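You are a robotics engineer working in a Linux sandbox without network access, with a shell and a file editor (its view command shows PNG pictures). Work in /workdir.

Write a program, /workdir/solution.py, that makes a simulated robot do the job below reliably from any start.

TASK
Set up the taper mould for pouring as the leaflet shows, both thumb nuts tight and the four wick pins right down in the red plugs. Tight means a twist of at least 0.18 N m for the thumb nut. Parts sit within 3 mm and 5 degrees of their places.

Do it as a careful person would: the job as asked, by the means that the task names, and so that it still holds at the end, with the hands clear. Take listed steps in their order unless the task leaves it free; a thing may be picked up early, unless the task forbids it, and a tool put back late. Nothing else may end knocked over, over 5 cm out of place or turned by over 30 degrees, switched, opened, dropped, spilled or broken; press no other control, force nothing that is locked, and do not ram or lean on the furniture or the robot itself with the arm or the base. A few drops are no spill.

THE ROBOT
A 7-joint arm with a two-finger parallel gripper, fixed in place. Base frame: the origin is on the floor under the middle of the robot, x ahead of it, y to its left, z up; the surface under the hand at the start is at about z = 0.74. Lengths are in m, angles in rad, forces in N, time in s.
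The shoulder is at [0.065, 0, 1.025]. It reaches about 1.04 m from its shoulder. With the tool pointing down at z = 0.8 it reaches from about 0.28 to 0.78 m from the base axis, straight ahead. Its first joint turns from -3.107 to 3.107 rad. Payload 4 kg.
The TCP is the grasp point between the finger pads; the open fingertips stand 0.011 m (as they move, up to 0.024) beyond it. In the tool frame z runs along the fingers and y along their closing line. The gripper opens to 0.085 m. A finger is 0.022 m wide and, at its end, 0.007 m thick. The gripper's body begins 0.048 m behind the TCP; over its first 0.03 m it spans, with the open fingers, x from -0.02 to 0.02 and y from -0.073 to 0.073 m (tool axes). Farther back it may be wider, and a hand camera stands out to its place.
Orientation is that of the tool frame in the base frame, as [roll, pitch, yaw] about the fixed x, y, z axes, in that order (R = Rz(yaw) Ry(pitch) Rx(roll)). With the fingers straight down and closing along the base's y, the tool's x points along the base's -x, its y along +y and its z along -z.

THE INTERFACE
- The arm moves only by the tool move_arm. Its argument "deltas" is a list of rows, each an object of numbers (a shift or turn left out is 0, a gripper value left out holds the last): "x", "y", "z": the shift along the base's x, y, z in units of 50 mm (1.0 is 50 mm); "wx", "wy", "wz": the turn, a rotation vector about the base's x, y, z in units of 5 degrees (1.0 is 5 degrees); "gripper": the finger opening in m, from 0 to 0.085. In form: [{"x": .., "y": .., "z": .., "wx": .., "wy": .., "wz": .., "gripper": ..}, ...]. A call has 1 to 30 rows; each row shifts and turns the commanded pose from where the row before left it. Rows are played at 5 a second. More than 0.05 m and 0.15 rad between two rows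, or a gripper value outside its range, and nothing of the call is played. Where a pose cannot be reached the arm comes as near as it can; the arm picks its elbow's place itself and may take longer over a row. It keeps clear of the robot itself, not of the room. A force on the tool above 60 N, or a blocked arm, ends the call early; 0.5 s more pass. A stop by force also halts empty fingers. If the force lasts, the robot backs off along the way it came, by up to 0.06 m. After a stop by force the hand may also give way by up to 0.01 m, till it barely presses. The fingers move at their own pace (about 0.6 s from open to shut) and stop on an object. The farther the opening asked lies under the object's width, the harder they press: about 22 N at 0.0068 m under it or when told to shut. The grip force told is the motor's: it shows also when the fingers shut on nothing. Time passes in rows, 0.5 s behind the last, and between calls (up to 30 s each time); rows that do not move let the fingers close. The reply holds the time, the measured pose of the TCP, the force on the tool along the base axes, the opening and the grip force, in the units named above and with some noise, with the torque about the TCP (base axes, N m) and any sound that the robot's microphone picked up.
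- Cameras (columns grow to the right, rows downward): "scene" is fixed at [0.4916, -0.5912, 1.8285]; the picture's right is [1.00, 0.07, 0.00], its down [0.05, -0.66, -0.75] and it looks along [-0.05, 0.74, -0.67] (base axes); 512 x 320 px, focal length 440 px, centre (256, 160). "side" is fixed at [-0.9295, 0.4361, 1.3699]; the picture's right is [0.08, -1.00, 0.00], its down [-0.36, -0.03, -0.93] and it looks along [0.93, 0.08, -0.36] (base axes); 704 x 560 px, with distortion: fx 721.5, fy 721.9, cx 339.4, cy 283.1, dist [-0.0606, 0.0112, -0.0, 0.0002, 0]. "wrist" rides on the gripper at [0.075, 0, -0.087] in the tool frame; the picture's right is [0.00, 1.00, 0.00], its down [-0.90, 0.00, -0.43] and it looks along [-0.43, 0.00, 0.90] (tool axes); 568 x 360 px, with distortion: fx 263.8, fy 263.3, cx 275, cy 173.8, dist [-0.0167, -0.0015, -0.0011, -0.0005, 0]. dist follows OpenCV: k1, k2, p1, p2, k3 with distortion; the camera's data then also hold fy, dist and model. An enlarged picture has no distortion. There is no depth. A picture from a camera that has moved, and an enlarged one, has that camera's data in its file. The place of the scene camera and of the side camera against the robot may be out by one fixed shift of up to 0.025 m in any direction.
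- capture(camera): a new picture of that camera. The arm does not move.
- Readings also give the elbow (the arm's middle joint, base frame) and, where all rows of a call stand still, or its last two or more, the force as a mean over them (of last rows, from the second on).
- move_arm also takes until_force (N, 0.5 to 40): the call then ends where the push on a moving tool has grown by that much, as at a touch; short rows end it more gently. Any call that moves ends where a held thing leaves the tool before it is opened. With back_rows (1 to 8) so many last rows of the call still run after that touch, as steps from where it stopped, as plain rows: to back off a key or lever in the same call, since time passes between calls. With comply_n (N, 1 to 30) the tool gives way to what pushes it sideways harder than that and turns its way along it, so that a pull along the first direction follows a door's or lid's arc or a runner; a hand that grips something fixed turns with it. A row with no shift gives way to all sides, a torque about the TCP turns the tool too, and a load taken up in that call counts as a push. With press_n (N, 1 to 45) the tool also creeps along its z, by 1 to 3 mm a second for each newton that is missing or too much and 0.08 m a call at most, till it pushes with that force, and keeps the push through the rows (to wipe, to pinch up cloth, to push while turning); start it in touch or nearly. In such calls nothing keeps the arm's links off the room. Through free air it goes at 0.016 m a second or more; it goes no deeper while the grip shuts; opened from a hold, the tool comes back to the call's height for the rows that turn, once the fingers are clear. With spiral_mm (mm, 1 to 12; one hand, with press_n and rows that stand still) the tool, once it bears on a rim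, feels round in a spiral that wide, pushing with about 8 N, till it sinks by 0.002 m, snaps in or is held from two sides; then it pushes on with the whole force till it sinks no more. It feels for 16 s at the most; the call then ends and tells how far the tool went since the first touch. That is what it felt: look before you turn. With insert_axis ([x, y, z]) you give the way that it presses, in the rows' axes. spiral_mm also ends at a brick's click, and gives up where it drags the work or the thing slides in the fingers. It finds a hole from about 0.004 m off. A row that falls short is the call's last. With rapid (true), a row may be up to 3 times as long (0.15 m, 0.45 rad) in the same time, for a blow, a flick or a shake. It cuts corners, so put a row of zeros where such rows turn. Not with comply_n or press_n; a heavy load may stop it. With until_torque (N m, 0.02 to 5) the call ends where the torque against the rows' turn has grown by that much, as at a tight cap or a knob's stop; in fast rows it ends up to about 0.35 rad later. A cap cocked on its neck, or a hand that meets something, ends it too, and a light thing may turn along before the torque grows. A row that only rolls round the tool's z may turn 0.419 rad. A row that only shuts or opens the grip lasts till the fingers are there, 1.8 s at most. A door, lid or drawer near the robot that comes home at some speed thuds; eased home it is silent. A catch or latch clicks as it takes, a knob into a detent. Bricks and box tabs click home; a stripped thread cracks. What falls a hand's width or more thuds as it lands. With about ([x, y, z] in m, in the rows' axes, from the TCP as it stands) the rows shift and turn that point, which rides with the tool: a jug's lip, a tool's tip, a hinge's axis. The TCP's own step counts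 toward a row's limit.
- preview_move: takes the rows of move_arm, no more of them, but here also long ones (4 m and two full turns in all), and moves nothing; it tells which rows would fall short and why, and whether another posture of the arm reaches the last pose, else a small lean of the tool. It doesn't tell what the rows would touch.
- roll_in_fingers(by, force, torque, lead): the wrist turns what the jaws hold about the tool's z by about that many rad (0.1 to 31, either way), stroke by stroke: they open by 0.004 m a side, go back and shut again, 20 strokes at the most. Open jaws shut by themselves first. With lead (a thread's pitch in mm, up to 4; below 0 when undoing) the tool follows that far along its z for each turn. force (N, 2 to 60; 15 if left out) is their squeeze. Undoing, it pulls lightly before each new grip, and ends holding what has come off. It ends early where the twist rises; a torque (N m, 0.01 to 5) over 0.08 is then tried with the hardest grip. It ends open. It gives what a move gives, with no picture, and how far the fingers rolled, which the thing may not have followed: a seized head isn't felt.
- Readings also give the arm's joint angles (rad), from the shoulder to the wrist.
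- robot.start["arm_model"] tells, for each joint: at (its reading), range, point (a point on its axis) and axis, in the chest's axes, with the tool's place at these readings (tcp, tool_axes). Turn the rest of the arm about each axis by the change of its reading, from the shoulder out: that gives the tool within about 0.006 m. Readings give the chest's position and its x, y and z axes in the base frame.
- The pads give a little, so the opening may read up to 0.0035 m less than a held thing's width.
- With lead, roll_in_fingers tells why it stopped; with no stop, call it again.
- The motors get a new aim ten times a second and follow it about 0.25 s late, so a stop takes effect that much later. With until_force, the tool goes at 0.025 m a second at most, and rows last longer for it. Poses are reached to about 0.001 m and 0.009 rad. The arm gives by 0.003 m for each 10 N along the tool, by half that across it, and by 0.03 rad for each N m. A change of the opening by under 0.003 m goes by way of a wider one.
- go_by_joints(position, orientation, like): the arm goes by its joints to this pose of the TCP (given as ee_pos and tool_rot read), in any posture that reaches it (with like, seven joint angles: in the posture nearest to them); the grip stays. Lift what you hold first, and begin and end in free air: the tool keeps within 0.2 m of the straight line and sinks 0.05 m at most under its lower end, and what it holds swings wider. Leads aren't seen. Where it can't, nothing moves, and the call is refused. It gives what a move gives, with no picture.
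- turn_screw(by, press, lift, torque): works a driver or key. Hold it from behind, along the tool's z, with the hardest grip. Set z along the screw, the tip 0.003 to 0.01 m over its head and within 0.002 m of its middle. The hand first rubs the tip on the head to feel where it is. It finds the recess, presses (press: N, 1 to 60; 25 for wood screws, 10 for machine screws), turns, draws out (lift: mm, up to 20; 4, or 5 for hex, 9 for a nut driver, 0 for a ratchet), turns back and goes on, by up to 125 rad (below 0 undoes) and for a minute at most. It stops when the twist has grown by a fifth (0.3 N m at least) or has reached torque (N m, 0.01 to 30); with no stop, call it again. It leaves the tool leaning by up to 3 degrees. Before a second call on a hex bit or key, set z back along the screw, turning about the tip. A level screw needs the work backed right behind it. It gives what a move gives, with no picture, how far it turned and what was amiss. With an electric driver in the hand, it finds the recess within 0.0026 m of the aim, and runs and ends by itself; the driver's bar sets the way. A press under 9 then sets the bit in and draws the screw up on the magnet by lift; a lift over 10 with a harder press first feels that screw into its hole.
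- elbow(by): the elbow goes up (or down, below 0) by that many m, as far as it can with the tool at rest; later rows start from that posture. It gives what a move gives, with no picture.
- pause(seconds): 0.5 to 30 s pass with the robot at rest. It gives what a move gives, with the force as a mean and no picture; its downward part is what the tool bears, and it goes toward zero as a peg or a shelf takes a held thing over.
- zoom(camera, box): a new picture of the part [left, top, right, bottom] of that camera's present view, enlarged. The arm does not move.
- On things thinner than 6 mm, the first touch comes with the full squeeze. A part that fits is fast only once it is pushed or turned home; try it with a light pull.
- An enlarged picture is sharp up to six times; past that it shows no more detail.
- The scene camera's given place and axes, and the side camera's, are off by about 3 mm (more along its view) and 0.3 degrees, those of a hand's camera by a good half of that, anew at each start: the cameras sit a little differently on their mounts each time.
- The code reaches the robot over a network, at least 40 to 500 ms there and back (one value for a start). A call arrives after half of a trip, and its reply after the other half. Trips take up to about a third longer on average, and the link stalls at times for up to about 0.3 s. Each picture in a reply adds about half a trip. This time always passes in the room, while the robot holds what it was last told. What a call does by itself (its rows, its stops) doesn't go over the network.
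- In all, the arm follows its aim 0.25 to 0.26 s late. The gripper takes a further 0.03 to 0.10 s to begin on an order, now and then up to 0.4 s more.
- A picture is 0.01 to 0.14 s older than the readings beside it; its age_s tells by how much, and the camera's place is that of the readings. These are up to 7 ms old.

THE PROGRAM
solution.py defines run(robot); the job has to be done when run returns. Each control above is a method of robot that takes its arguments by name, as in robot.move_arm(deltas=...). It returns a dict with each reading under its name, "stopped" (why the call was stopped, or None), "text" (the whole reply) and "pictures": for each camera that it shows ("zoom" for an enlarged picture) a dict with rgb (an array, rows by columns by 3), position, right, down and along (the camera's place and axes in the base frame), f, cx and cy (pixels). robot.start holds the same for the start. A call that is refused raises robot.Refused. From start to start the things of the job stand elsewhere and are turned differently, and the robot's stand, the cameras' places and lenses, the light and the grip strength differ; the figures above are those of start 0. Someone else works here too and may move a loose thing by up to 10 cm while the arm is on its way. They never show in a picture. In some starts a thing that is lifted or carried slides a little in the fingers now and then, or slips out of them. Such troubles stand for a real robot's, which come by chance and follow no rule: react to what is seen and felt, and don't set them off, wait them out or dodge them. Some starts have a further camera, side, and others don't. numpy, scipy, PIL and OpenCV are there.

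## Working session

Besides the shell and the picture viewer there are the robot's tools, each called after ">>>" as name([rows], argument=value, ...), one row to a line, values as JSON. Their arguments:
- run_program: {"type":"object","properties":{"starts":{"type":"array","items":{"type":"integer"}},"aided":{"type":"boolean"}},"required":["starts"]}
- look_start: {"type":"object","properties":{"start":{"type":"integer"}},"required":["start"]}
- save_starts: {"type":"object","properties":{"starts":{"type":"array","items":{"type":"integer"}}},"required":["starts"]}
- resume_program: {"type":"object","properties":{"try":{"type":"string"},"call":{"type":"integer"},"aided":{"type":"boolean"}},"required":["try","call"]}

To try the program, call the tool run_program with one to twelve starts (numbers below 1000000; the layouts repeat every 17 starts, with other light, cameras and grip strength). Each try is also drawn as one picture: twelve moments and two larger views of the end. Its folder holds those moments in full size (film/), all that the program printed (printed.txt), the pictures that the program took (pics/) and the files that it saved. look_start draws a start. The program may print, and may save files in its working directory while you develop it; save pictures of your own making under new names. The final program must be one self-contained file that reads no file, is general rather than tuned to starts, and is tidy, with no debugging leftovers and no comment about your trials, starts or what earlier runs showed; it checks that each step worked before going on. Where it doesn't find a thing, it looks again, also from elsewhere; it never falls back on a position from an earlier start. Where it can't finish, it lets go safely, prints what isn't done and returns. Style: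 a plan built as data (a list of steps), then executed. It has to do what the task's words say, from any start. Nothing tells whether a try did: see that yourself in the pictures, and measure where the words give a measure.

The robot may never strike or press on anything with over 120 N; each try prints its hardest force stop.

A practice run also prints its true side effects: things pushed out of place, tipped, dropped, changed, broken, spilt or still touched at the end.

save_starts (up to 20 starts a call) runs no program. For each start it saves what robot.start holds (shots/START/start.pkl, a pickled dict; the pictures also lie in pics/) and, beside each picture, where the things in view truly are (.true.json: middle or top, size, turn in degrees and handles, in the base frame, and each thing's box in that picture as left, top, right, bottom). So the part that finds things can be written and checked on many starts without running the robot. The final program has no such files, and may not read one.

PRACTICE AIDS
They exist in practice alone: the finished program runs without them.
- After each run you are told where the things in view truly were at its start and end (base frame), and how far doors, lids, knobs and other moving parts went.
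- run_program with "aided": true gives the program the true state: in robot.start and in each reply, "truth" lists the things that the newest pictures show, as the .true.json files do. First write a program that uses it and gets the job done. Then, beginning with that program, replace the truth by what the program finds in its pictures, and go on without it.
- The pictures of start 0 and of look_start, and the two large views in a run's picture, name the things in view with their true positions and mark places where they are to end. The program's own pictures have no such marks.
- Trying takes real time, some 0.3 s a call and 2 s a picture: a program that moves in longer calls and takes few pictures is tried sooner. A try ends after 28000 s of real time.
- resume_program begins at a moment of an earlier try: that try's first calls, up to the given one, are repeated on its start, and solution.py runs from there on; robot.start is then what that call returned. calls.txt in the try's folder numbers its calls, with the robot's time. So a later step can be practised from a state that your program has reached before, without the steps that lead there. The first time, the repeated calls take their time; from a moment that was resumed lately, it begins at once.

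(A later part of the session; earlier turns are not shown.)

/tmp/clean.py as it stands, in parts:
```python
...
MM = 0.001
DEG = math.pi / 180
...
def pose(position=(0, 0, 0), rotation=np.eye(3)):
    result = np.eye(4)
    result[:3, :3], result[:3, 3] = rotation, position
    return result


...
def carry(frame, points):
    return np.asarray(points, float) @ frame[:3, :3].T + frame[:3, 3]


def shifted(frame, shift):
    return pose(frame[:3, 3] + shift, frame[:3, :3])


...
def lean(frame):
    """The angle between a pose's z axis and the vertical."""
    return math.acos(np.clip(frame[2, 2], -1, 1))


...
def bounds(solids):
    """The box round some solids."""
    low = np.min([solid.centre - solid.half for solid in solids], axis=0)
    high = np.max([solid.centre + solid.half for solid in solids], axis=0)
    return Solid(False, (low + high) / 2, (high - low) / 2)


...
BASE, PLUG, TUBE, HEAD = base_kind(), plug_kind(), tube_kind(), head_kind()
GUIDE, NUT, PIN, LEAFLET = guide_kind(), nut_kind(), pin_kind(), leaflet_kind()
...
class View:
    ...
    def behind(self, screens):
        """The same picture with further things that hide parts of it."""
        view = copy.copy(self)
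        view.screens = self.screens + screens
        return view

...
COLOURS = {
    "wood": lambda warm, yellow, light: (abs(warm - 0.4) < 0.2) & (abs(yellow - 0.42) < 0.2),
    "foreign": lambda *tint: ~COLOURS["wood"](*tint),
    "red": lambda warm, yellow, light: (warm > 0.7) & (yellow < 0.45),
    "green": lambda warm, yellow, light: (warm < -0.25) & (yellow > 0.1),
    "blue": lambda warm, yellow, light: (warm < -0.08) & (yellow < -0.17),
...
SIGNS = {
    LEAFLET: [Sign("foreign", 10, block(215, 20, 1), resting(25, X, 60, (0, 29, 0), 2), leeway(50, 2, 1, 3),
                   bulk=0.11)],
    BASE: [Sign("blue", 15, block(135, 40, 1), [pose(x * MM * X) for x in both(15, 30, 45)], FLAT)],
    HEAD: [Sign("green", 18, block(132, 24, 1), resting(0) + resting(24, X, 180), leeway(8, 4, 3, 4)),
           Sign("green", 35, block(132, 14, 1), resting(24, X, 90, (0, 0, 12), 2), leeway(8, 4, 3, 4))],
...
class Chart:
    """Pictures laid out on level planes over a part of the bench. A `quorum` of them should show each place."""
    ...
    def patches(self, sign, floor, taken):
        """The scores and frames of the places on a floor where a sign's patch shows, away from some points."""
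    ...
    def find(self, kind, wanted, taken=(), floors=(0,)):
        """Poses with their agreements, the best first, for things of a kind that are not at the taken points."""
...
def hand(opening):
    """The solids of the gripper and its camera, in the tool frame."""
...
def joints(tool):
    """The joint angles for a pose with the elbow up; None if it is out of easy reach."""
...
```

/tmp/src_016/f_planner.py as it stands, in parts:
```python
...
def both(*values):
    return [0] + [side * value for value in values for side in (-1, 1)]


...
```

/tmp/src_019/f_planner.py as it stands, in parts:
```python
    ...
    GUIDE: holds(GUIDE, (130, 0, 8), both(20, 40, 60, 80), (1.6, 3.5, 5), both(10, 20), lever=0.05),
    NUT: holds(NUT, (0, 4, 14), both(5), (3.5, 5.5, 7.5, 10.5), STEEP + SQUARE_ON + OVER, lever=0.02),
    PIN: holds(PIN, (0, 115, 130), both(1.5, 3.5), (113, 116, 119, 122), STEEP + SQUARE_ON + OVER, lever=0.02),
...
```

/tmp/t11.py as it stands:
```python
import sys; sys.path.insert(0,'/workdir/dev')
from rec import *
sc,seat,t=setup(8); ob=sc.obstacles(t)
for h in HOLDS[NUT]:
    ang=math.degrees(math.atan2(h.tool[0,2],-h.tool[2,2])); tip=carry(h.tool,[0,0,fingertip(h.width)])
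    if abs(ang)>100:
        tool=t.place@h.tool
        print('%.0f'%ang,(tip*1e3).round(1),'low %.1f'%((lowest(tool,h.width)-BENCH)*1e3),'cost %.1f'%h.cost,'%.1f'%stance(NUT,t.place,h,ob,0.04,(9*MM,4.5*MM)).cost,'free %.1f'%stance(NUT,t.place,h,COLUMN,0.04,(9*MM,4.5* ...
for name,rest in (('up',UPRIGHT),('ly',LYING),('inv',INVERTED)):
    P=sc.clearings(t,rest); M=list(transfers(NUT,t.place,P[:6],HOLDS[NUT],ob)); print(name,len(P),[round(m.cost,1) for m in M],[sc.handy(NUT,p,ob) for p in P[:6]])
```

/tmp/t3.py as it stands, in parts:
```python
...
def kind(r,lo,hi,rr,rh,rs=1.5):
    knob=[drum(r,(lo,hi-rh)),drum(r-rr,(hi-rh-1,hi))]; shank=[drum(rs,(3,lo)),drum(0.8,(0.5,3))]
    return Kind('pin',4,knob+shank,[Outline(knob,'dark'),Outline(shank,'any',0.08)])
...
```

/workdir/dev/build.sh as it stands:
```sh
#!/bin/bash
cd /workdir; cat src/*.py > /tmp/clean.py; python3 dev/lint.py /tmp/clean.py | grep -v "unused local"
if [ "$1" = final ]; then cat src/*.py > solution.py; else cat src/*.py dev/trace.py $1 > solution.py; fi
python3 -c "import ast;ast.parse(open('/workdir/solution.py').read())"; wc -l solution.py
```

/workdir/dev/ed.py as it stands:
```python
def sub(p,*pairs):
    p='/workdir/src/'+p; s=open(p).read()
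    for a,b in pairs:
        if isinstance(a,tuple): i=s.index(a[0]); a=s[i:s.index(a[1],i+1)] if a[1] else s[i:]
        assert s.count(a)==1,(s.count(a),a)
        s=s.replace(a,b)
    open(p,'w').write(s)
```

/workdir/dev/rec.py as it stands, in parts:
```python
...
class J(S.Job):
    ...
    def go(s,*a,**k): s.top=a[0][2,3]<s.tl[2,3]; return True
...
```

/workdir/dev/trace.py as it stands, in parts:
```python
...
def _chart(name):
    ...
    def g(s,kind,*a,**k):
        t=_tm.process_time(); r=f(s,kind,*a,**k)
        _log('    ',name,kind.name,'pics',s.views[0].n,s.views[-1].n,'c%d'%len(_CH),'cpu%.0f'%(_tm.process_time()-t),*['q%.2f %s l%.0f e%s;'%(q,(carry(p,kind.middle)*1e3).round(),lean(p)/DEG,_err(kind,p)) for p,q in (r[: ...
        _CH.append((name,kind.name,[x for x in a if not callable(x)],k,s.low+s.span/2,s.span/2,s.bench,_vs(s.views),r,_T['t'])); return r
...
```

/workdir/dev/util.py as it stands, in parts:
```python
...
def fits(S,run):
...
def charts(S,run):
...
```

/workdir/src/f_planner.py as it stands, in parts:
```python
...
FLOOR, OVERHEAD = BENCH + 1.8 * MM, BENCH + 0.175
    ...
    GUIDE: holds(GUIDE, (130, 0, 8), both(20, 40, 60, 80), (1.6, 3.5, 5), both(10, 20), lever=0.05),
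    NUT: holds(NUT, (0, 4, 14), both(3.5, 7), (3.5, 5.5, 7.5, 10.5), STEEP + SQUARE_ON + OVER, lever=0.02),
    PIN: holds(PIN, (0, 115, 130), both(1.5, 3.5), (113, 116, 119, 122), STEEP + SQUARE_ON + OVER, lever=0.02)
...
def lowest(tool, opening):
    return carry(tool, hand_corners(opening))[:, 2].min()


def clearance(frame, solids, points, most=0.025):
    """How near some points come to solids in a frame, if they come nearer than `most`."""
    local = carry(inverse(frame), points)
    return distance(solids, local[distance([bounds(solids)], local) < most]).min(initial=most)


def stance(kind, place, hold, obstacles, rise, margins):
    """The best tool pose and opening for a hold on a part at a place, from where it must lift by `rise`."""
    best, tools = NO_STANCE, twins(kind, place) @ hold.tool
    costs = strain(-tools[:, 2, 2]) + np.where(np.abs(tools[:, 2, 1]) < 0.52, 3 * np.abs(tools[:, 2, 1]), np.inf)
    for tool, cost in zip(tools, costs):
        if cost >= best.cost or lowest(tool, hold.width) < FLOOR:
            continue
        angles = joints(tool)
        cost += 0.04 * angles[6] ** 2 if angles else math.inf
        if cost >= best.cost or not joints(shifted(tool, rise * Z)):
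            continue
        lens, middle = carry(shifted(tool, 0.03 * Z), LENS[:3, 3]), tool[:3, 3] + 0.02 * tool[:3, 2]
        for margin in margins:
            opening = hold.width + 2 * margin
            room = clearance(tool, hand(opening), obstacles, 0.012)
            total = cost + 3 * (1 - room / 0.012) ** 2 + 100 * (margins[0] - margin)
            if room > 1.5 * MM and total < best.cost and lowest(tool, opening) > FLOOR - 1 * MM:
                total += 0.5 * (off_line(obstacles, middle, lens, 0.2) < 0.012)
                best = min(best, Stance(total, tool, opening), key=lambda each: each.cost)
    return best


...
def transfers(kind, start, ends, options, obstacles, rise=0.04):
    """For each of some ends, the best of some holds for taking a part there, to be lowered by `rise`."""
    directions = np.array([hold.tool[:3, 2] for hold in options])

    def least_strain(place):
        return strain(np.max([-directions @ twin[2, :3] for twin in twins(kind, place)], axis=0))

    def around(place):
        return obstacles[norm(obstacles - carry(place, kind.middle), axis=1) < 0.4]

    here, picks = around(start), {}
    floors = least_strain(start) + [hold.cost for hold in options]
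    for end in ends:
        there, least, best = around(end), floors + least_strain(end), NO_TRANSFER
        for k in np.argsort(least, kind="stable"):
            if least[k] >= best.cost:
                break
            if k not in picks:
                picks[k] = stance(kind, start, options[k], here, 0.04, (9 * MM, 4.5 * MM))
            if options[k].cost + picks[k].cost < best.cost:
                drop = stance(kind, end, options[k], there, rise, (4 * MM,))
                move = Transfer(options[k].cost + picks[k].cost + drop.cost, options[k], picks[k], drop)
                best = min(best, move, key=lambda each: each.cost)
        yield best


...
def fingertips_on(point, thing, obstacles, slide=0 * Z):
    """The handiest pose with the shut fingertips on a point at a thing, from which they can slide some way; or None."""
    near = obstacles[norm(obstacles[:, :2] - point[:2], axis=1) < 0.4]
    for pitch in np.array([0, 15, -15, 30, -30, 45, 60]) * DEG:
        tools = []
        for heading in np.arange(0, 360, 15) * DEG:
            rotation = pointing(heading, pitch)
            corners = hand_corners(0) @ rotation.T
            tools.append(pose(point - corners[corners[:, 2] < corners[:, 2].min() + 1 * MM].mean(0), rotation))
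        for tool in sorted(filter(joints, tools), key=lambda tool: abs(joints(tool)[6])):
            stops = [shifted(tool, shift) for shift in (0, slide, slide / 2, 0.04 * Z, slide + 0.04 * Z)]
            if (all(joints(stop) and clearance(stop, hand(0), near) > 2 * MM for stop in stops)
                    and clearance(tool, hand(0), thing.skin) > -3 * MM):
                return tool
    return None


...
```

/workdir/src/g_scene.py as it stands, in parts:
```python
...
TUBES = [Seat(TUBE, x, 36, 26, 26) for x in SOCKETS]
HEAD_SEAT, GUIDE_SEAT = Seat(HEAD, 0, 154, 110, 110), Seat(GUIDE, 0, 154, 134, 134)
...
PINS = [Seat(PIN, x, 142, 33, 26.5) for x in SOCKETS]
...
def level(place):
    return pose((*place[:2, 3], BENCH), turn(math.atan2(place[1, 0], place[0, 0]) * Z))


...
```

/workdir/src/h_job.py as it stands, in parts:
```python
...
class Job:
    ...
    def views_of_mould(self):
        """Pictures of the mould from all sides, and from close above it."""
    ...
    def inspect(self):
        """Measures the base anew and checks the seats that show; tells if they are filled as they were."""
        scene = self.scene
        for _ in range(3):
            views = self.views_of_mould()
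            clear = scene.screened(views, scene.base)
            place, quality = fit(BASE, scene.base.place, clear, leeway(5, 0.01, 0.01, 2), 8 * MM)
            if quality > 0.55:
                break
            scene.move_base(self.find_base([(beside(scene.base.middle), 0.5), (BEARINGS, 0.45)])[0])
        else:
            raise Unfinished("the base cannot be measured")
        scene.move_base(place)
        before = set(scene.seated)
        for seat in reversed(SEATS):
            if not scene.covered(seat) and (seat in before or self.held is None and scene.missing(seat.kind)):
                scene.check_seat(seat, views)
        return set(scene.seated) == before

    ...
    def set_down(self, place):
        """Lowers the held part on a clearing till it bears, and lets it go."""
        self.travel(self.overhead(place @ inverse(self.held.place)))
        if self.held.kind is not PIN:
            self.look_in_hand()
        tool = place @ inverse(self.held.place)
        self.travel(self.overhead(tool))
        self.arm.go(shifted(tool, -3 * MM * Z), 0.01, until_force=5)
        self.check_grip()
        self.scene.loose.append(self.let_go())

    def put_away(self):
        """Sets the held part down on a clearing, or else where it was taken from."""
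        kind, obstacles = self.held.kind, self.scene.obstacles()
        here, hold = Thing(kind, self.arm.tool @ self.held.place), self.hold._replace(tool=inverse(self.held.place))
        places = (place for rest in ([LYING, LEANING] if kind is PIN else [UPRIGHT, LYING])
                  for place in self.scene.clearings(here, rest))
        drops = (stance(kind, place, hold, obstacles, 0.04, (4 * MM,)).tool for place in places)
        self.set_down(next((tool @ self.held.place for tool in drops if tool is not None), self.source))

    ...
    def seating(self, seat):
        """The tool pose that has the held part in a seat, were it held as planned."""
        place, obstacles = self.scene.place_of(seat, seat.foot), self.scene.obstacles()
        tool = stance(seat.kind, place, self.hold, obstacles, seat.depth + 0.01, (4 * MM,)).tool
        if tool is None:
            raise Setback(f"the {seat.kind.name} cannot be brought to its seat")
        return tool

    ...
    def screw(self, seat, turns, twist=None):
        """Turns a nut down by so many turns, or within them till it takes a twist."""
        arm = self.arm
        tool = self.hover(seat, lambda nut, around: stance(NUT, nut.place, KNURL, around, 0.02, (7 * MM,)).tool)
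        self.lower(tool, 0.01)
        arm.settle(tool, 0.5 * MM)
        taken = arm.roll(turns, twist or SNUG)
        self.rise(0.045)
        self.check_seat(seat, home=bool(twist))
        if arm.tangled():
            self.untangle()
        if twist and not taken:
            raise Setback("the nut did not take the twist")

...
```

View /tmp/show.png

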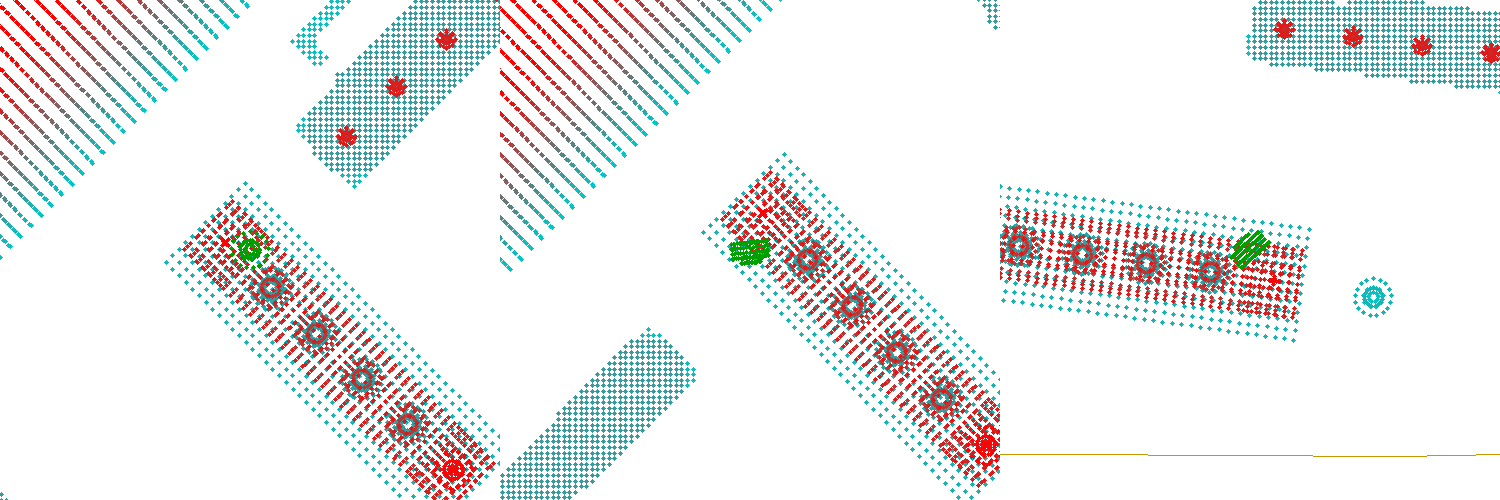

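```bash
cd /workdir/dev && cat > /tmp/e5.py <<'EOF'
import sys; sys.path.insert(0,'/workdir/dev')
from ed import sub
sub('f_planner.py',
("both(3.5, 7), (3.5,","both(5), (3.5,"),
("""def stance(kind, place, hold, obstacles, rise, margins):
    \"\"\"The best tool pose and opening for a hold on a part at a place, from where it must lift by `rise`.\"\"\"
""","""def open_above(tool, opening, obstacles):
    return all(clearance(shifted(tool, rise * Z), hand(opening), obstacles, 2 * MM) > 0 for rise in (0.03, 0.06, 0.09))


def stance(kind, place, hold, obstacles, rise=0.04, picking=False):
    \"\"\"The best tool pose and opening for a hold on a part at a place, from where it must lift by `rise`.

    The fingers open wider to pick a part up; to put it down they may touch the bench just before it does.
    \"\"\"
    margins, floor = ((9 * MM, 4.5 * MM), FLOOR) if picking else ((4 * MM,), FLOOR - 4 * MM)
"""),
("lowest(tool, hold.width) < FLOOR:","lowest(tool, hold.width) < floor:"),
("""            if room > 1.5 * MM and total < best.cost and lowest(tool, opening) > FLOOR - 1 * MM:
""","""            clear = room > 1.5 * MM and lowest(tool, opening) > floor - 1 * MM
            if clear and total < best.cost and open_above(tool, opening, obstacles):
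"""),
("here, 0.04, (9 * MM, 4.5 * MM))","here, picking=True)"),
("there, rise, (4 * MM,))","there, rise)"),
("""            stops = [shifted(tool, shift) for shift in (0, slide, slide / 2, 0.04 * Z, slide + 0.04 * Z)]
            if (all(joints(stop) and clearance(stop, hand(0), near) > 2 * MM for stop in stops)
                    and clearance(tool, hand(0), thing.skin) > -3 * MM):
""","""            stops = [shifted(tool, share * slide) for share in (0, 1, 0.5)]
            if (all(joints(shifted(stop, 0.04 * Z)) and clearance(stop, hand(0), near, 3 * MM) > 2 * MM
                    and open_above(stop, 0, near) for stop in stops)
                    and clearance(tool, hand(0), thing.skin) > -3 * MM):
"""))
sub('h_job.py',
("hold, obstacles, 0.04, (4 * MM,)).tool","hold, obstacles).tool"),
("seat.depth + 0.01, (4 * MM,)).tool","seat.depth + 0.01).tool"),
("around, 0.02, (7 * MM,)).tool","around, 0.02, True).tool"),
("self.arm.go(shifted(tool, -3 * MM * Z), 0.01, until_force=5)","self.arm.go(shifted(tool, -5 * MM * Z), 0.01, until_force=5)"),
("""        for _ in range(3):
            views = self.views_of_mould()""","""        for _ in range(3):
            views = self.views_of_mould()"""),
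)
EOF
python3 /tmp/e5.py; cd ..; dev/build.sh; export OMP_NUM_THREADS=1; python3 /tmp/t11.py | grep -v "inf free inf";  python3 dev/rec.py 8,217,265,207 | cut -c1-400; grep -n -A45 "PRACTICE DROP" runs/019_start124/trace.txt | grep -v "#[0-9]" | cut -c1-250
```

```text
2153 solution.py
-135 [-5.00  0.00  3.50] low 2.9 cost 1.4 4.5 free 4.0
135 [ 5.00  0.00  3.50] low 2.9 cost 1.4 4.3 free 4.3
-150 [-5.00  0.00  5.50] low 3.2 cost 1.6 2.1 free 2.0
150 [ 5.00  0.00  5.50] low 3.2 cost 1.6 2.4 free 2.2
180 [  0.00   0.00  10.50] low 3.7 cost 0.9 inf free 0.0
180 [-5.00  0.00 10.50] low 3.7 cost 1.1 inf free 0.0
180 [ 5.00  0.00  7.50] low 6.7 cost 1.6 inf free 0.0
180 [  5.00   0.00  10.50] low 3.7 cost 1.1 inf free 0.0
up 32 [inf, inf, inf, inf, inf, inf] [True, True, True, True, True, True]
ly 36 [inf, inf, inf, inf, inf, inf] [True, True, True, True, True, False]
inv 32 [np.float64(5.7), np.float64(5.7), np.float64(5.7), np.float64(5.7), np.float64(5.7), np.float64(5.7)] [True, True, True, True, True, True]
OK 8 L8 nut l180 at [591.0, 8.0, 744.0] r531 cpu4 ['take nut 9.7 45/45 w26', 'down l90', 'take nut 11.2 33/60 w26', 'down l0', 'take nut 0.0 0/0 w26']
FAIL the nut cannot be gripped 217 L13 nut l90 at [405.0, -182.0, 770.0] r389 cpu50 []
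OK 265 L10 nut l0 at [576.0, -166.0, 766.0] r542 cpu9 ['take nut 6.7 30/30 w26 under', 'down l0', 'take nut 0.0 0/0 w26']
OK 207 L3 plug l180 at [468.0, 9.0, 774.0] r408 cpu8 ['take plug 8.8 45/45 w29', 'down l90', 'take plug 2.2 15/15 w29', 'down l0', 'take plug 9.6 45/45 w29', 'down l0', 'take plug 2.8 0/0 w29']
322:** PRACTICE DROP tube [  375.3   355.8  1005.0]
323-!! Setback the tube has left the fingers
324-> recover
326-> inspect
333-     fit base pics [278, 280, 283] q0.90 d [ 0.1  0.0 -0.0] rot [-0.0  0.0  0.0] foot-0.0 err [-0.3 -1.0  0.1] i66
334-     fit tube pics [278, 280, 283] q0.12 d [-1.3 -0.5  0.7] rot [-0.5  0.8 -0.0] foot26.7 err [41.9 19.1 -0.3] i67
335-     fit tube pics [278, 280, 283] q0.13 d [ 1.2  0.1  0.7] rot [-1.3 -0.1 -0.0] foot26.7 err [-39.3 -20.4  -0.3] i68
336-     fit tube pics [278, 280, 283] q0.94 d [-1.1 -0.1 -0.9] rot [-0.0 -0.0 -0.0] foot25.1 err [ 0.5 -0.2 -1.9] i69
337-     fit tube pics [278, 280, 283] q0.95 d [-0.5  0.7 -0.9] rot [-0.0 -0.0 -0.0] foot25.1 err [ 0.5 -0.1 -1.9] i70
338-     fit plug pics [278, 280, 283] q0.91 d [ 0.2 -0.0  0.6] rot [-0.0  0.8  0.0] foot12.6 err [-0.5 -0.4 -0.2] i71
339-     fit plug pics [278, 280, 283] q0.92 d [-0.4  0.3  0.2] rot [ 0.4  0.6 -0.0] foot12.2 err [ 0.1 -0.2 -0.6] i72
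340-> search
347-     find tube pics 286 299 c13 cpu1 q0.90 [ 376.0  354.0  783.0] l1 e3;
348-> study ('tube', [376.0, 354.0, 783.0], 1)
353-     examine tube pics 301 307 c14 cpu1 q0.93 [ 375.0  355.0  783.0] l1 e2;
354-   stock missing [] leaflet True [('head', 2, 0), ('guide', 2, 3), ('nut', 163, 0), ('nut', 1, 0), ('tube', 1, 58), ('pin', 2, 1), ('pin', 3, 1), ('pin', 2, 1), ('pin', 2, 1), ('tube', 2, 1)]
355-> place ('tube', -69)
356-> fetch ('tube', -69)
357-> take ('tube', [375.0, 355.0, 783.0], 1) cost 0.0 tilt 1/0 open 44
359-     fit tube pics [310] q0.94 d [-0.5 -0.2  0.4] rot [-0.6  1.0 -0.0] foot-0.3 err [-0.1 -1.1 -1.3] i73
360-     fit tube pics [310] q0.91 d [ 0.5  0.6  0.0] rot [-0.0 -0.0 -0.0] foot0.0 err [ 0.4 -0.5 -1.0] i74
362-     fit tube pics [310, 312] q0.94 d [-0.6 -0.6 -0.6] rot [-0.7  0.5  0.0] foot-0.6 err [-0.2 -1.2 -1.6] i75
363-     fit tube pics [310, 312] q0.91 d [ 0.6  0.7 -0.0] rot [-0.0 -0.0 -0.0] foot-0.0 err [ 0.5 -0.4 -1.0] i76
```

```bash
cd /workdir && grep -n -A75 "left the tool" runs/019_start124/trace.txt | grep -v "#[0-9]" | tail -42 | cut -c1-220; cat dev/showc.py /tmp/v.py
```

```text
129-> check_seat ('plug', -23)
130-     fit plug pics [146] q0.95 d [ 0.6 -0.0  0.7] rot [ 0.3 -0.4 -0.0] foot12.7 err [ 0.5  0.2 -0.1] i16
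131-> place ('plug', 23)
132-> fetch ('plug', 23)
133-> take ('plug', [463.0, 429.0, 745.0], 1) cost 1.3 tilt 1/0 open 47
135-     fit plug pics [149] q0.97 d [-0.2 -0.3  0.7] rot [-0.6 -0.1  0.0] foot-0.4 err [-0.3 -0.4 -1.3] i17
136-     fit plug pics [149] q0.97 d [ 0.0  0.0  0.0] rot [-0.0  0.0 -0.0] foot-0.5 err [-0.3 -0.5 -1.3] i18
138-     fit plug pics [149, 151] q0.95 d [ 0.0  0.1  0.7] rot [-0.2  0.2 -0.0] foot0.2 err [-0.3 -0.3 -0.7] i19
139-     fit plug pics [149, 151] q0.96 d [-0.2 -0.2  0.0] rot [-0.0  0.0 -0.0] foot-0.5 err [-0.5 -0.5 -1.3] i20
143-> approach ('plug', 23)
145-> check_mould
146-     fit base pics [156] q0.98 d [ 0.3 -0.0  0.0] rot [ 0.0 -0.0  0.0] foot0.0 err [-0.0 -1.0  0.1] i21
--
842-!! Setback the pin has left the fingers
843-> recover
845-> inspect
852-     fit base pics [632, 634, 637] q0.92 d [-0.0 -0.3 -0.0] rot [-0.0  0.0  0.0] foot-0.0 err [-0.3 -0.3  0.1] i186
853-     fit pin pics [632, 634, 637] q0.19 d [ 2.2 -0.9  0.1] rot [-0.4 -0.5  0.0] foot26.6 err [43.7 18.0 -1.0] i187
854-     fit pin pics [632, 634, 637] q0.16 d [ 1.8 -1.4 -3.3] rot [ 0.2 -0.3 -0.0] foot27.2 err [43.2 18.1 -0.5] i188
855-     fit pin pics [632, 634, 637] q0.13 d [-0.5  1.0 -1.5] rot [-0.3 -0.2 -0.0] foot33.0 err [ 40.8  20.0   5.3] i189
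856-     fit pin pics [632, 634, 637] q0.81 d [ 0.3  0.6 -0.4] rot [-0.6  0.0  0.0] foot26.1 err [-0.4 -0.9 -1.6] i190
857-     fit pin pics [632, 634, 637] q0.80 d [ 0.3  0.6 -4.4] rot [-0.5  0.0 -0.0] foot26.1 err [-0.4 -0.7 -1.5] i191
858-     fit pin pics [632, 634, 637] q0.34 d [ 0.2  0.7 -0.6] rot [ 0.0 -0.7 -0.0] foot33.9 err [ 0.3 -0.2  6.3] i192
859-     fit pin pics [632, 634, 637] q0.78 d [ 0.4  0.0 -0.9] rot [-0.5  0.2 -0.0] foot25.6 err [-0.4 -0.9 -2.0] i193
860-     fit pin pics [632, 634, 637] q0.76 d [ 0.4  0.0 -4.8] rot [-0.5  0.2  0.0] foot25.8 err [-0.3 -0.9 -1.9] i194
861-     fit pin pics [632, 634, 637] q0.40 d [ 0.3 -0.1 -3.5] rot [-0.9  0.0  0.0] foot31.0 err [-0.2 -1.4  3.3] i195
862-     fit pin pics [632, 634, 637] q0.81 d [-0.2  0.1 -0.7] rot [-0.5  0.2 -0.0] foot25.8 err [-0.5 -0.6 -1.9] i196
863-     fit pin pics [632, 634, 637] q0.82 d [-0.2  0.1 -4.5] rot [-0.8  0.3  0.0] foot26.0 err [-0.6 -0.9 -1.7] i197
864-     fit pin pics [632, 634, 637] q0.40 d [-0.2  0.0 -2.4] rot [-0.4  1.0 -0.0] foot32.2 err [-1.3 -0.5  4.5] i198
865-     fit nut pics [632, 634, 637] q0.94 d [ 0.1  0.3 -0.8] rot [-0.6  0.5 -0.0] foot141.2 err [-0.2  0.3 -0.7] i199
866-     fit nut pics [632, 634, 637] q0.89 d [ 0.0  0.2 -0.7] rot [ 0.4 -1.3 -0.0] foot141.3 err [-208.0  -98.3   -0.6] i200
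867-> search
874-     find pin pics 640 653 c15 cpu23 q0.45 [ 575.0  181.0  880.0] l125 e82; q0.41 [ 408.0  137.0  879.0] l82 e43;
875-> study ('pin', [575.0, 181.0, 880.0], 125)
880-     examine pin pics 655 661 c16 cpu27 q0.59 [ 567.0  211.0  865.0] l8 e80;
881-> study ('pin', [408.0, 137.0, 879.0], 82)
887-     examine pin pics 664 670 c17 cpu40 q0.38 [ 407.0  134.0  876.0] l84 e43;
888-> study ('pin', [562.0, 210.0, 882.0], 80)
894-     examine pin pics 673 679 c18 cpu41 q0.52 [ 563.0  210.0  869.0] l83 e37;
895-   stock missing [('pin', 1)] leaflet True []
911-     find pin pics 682 722 c19 cpu44 q0.47 [874.0 -53.0 744.0] l94 e304; q0.39 [ 576.0  180.0  881.0] l16 e53;
912-> study ('pin', [874.0, -53.0, 744.0], 94)
import sys; sys.path.insert(0,'/workdir/dev')
from util import *
S=load_src(); ims=[]
for a in sys.argv[1:]:
    run,idx=a.split(':'); C=charts(S,'017_start'+run if len(run)<4 else run)
    for i in idx.split(','):
        c=C[int(i)]; p=c['result'][0] if c['name']=='examine' else c['result'][0][0]
        for v in c['views']()[:4]:
            im=draw(S,c['kind'],p,v,scale=480/v.size[0]) if p is not None else cv2.resize(v.rgb[...,::-1],None,fx=480/v.size[0],fy=480/v.size[0])
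            cv2.putText(im,f'{run} c{i}',(5,15),0,.5,(255,255,255)); ims.append(im)
cv2.imwrite('/tmp/show.png',grid(ims,3)); print('ok')
import sys; sys.path.insert(0,'/workdir/dev')
from util import *
ims=[]
for a in sys.argv[1:]:
    run,idx=a.split(':'); P=zooms(run)
    for i in idx.split(','):
        im=cv2.imread(P[int(i)]); cv2.putText(im,f'{run} #{i}',(5,15),0,.5,(255,255,255)); ims.append(im)
cv2.imwrite('/tmp/show.png',grid(ims,2 if len(ims)<5 else 3)); print('ok')
```

```bash
cd /workdir && python3 /tmp/v.py 019_start124:632,634,637,640,641,643,644,646,647,649,650,652; grep -E "^ *(62[5-9]|63[0-9]) " runs/019_start124/calls.txt; tail -5 runs/019_start124/printed.txt | cut -c1-300
```

```text
ok
625 1839.5 s move_arm
626 1842.4 s move_arm
627 1848.0 s move_arm
628 1848.2 s zoom
629 1852.8 s move_arm
630 1853.0 s zoom
631 1858.3 s move_arm
632 1858.5 s zoom
633 1864.0 s move_arm
634 1864.2 s zoom
635 1871.1 s move_arm
636 1872.4 s move_arm
637 1872.6 s zoom
638 1886.3 s move_arm
639 1888.2 s move_arm
Stopping: no further pin is to be seen
Not done: wick pin 4 through the guide
Not done: wick pin 4 right down in its plug
Not done: the whole mould looked over
calls 820 real 4487 cpu 574
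```

View /tmp/show.png

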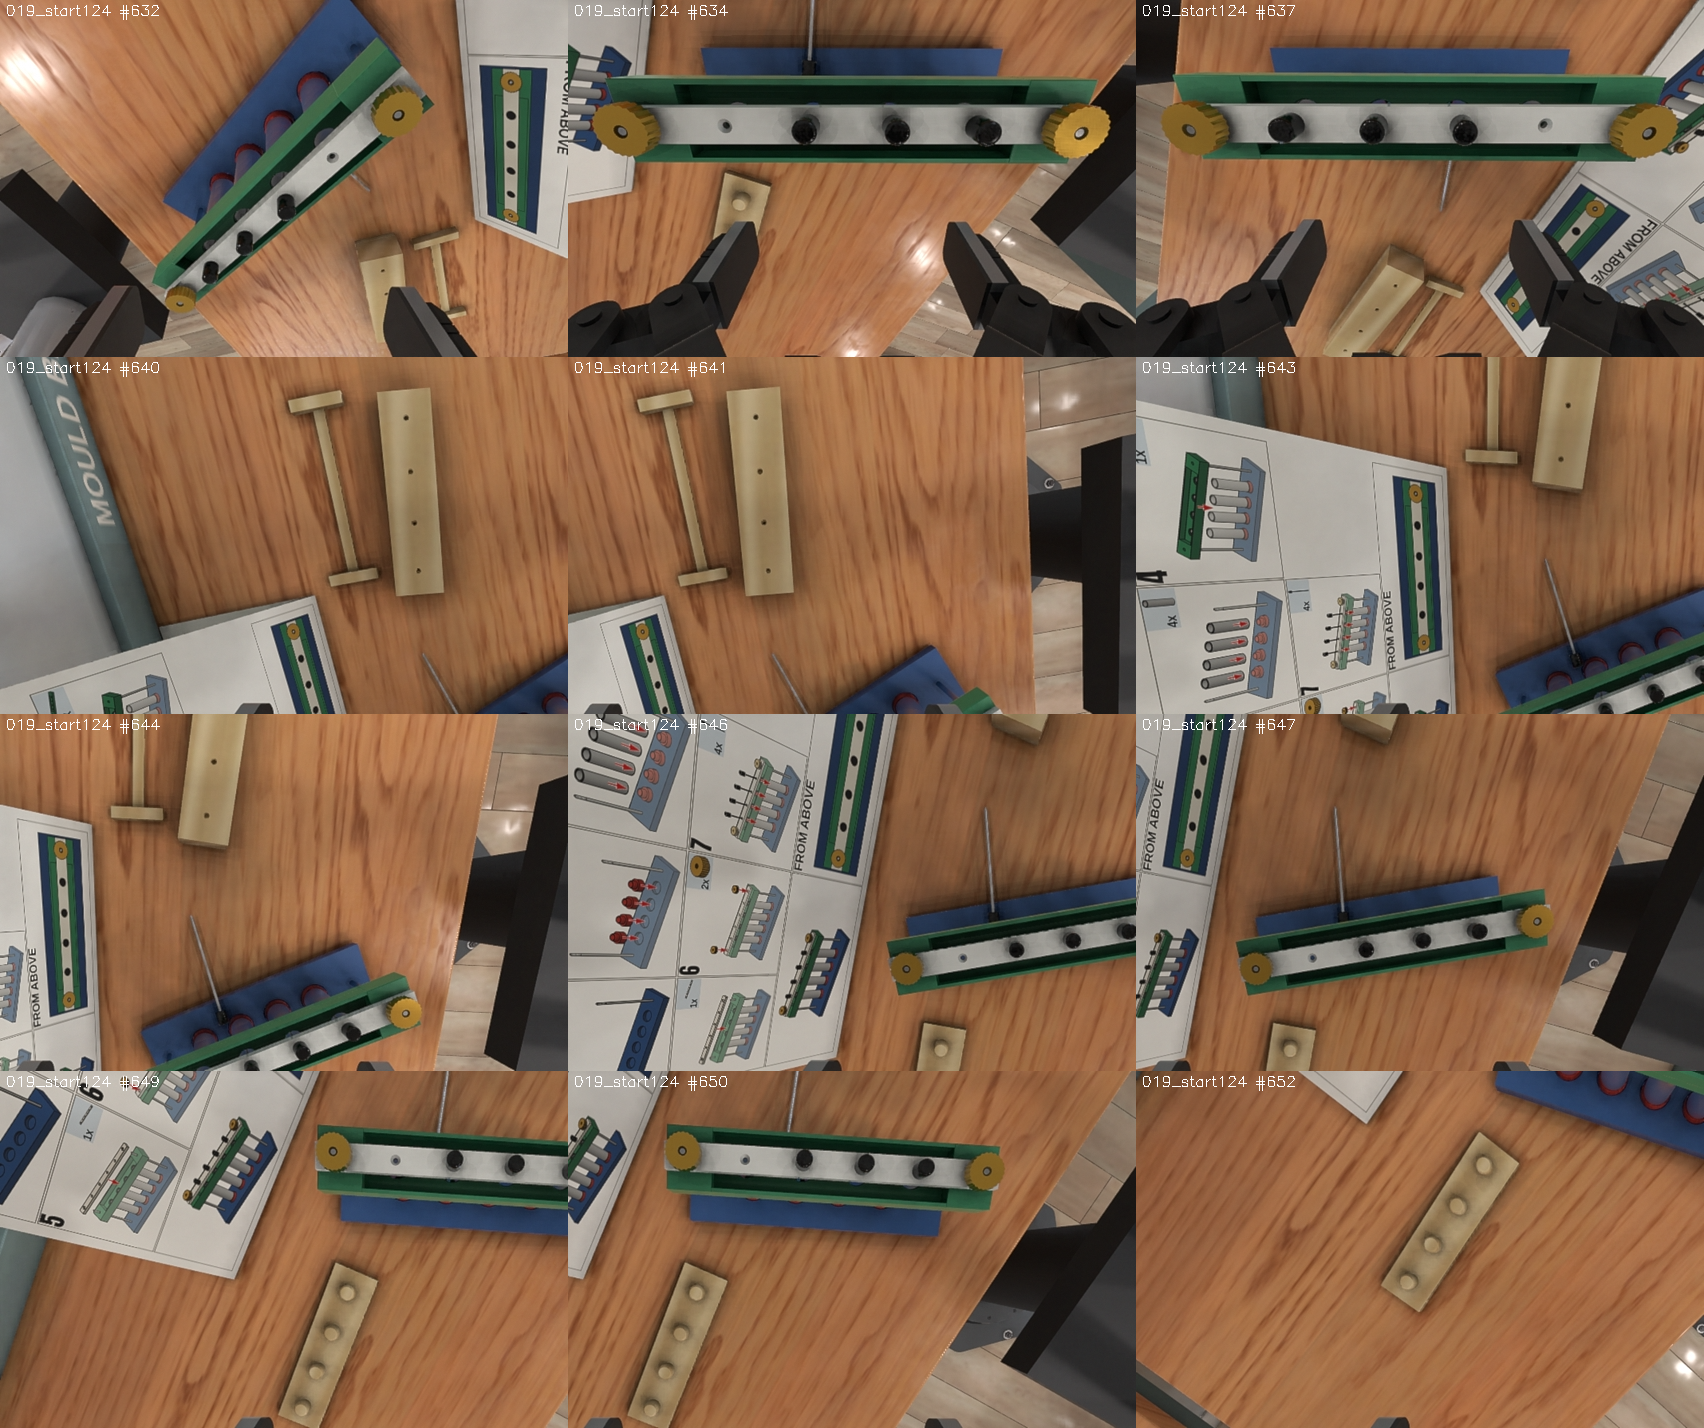

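```bash
cd /workdir && export OMP_NUM_THREADS=1; cat > /tmp/t12.py <<'EOF'
import sys; sys.path.insert(0,'/workdir/dev')
from tstudy import *
run='019_start124'; F=fits(S,run); C=charts(S,run); base=level(F[186][2]); insp=F[186][5]()
mould=[(base@pose(np.array([s.x,0,s.home])*MM),s.kind.solids[:1] if s.kind is not HEAD else [bounds(HEAD.solids)]) for s in [*TUBES,HEAD_SEAT]]
c=C[15]; V=c['views']()
taken=[carry(base@pose(np.array([s.x,0,s.home])*MM),PIN.middle) for s in PINS[:3]]
print(c['args'][1:],[t for t in c['truth'] if 'wick' in t['name']][:1])
for name,black in (('old',COLOURS['black']),('new',lambda w,y,l:(l<-0.95)&(y>-0.35)&(w>-0.35))):
  COLOURS['black']=black
  for vn,views in (('plain',V),('screens',[v.behind(mould) for v in V]),('insp',[v.behind(mould) for v in V+insp])):
    t=time.time(); ch=Chart(views,c['centre'],c['radius'],c['bench'])
    print(name,vn,[[(round(float(s),2),(f[:2,3]*1e3).round().tolist()) for s,f in ch.patches(SIGNS[PIN][1],fl,c['args'][1])[:3]] for fl in (0,18)])
    print('    ',['q%.2f %s l%.0f'%(q,(carry(p,PIN.middle)*1e3).round(),lean(p)/DEG) for p,q in ch.find(PIN,1,c['args'][1],(0,18))[:3]],round(time.time()-t))
EOF
python3 /tmp/t12.py
```

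```text
[[array([ 0.43,  0.13,  0.89]), array([ 0.51,  0.17,  0.89]), array([ 0.47,  0.15,  0.89])], (0, 25, 135)] [{'name': 'wick pin', 'centre': [0.513, 0.168, 0.832], 'size': [0.013, 0.013, 0.131], 'yaw': -33.0, 'tilt': 0, 'foot_top_z': [0.766, 0.898]}]
old plain [[(0.46, [879.0, -47.0]), (0.39, [567.0, 188.0]), (0.37, [484.0, 150.0])], [(0.53, [866.0, -52.0]), (0.32, [551.0, 137.0])]]
     ['q0.31 [ 483.00  148.00  744.00] l87', 'q0.28 [782.00 -56.00 886.00] l0', 'q0.26 [865.00 -52.00 763.00] l106'] 16
old screens [[(0.47, [476.0, 140.0]), (0.46, [554.0, 177.0]), (0.46, [879.0, -47.0])], [(0.53, [866.0, -52.0]), (0.47, [442.0, 118.0]), (0.47, [482.0, 137.0])]]
     ['q0.41 [792.00 -54.00 868.00] l1', 'q0.28 [782.00 -56.00 886.00] l0', 'q0.26 [865.00 -52.00 763.00] l106'] 23
old insp [[(0.46, [879.0, -47.0]), (0.45, [476.0, 140.0]), (0.43, [554.0, 177.0])], [(0.53, [866.0, -52.0]), (0.48, [442.0, 121.0]), (0.48, [484.0, 140.0])]]
     ['q0.41 [792.00 -54.00 868.00] l1', 'q0.28 [782.00 -56.00 886.00] l0', 'q0.26 [865.00 -52.00 763.00] l106'] 39
new plain [[(0.46, [879.0, -47.0]), (0.33, [538.0, 153.0])], [(0.53, [866.0, -52.0]), (0.35, [538.0, 153.0])]]
     ['q0.53 [ 536.00  153.00  763.00] l83', 'q0.44 [ 536.00  154.00  746.00] l94', 'q0.41 [792.00 -54.00 868.00] l1'] 10
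new screens [[(0.46, [879.0, -47.0]), (0.44, [532.0, 164.0]), (0.43, [551.0, 177.0])], [(0.53, [866.0, -52.0]), (0.48, [535.0, 156.0]), (0.47, [442.0, 118.0])]]
     ['q0.81 [ 536.00  154.00  763.00] l77', 'q0.57 [ 532.00  163.00  747.00] l88', 'q0.41 [792.00 -54.00 868.00] l1'] 21
new insp [[(0.46, [879.0, -47.0]), (0.39, [514.0, 158.0]), (0.38, [538.0, 153.0])], [(0.53, [866.0, -52.0]), (0.48, [538.0, 153.0]), (0.47, [439.0, 118.0])]]
     ['q0.76 [ 536.00  154.00  764.00] l79', 'q0.59 [ 537.00  154.00  748.00] l93', 'q0.41 [792.00 -54.00 868.00] l1'] 39
```

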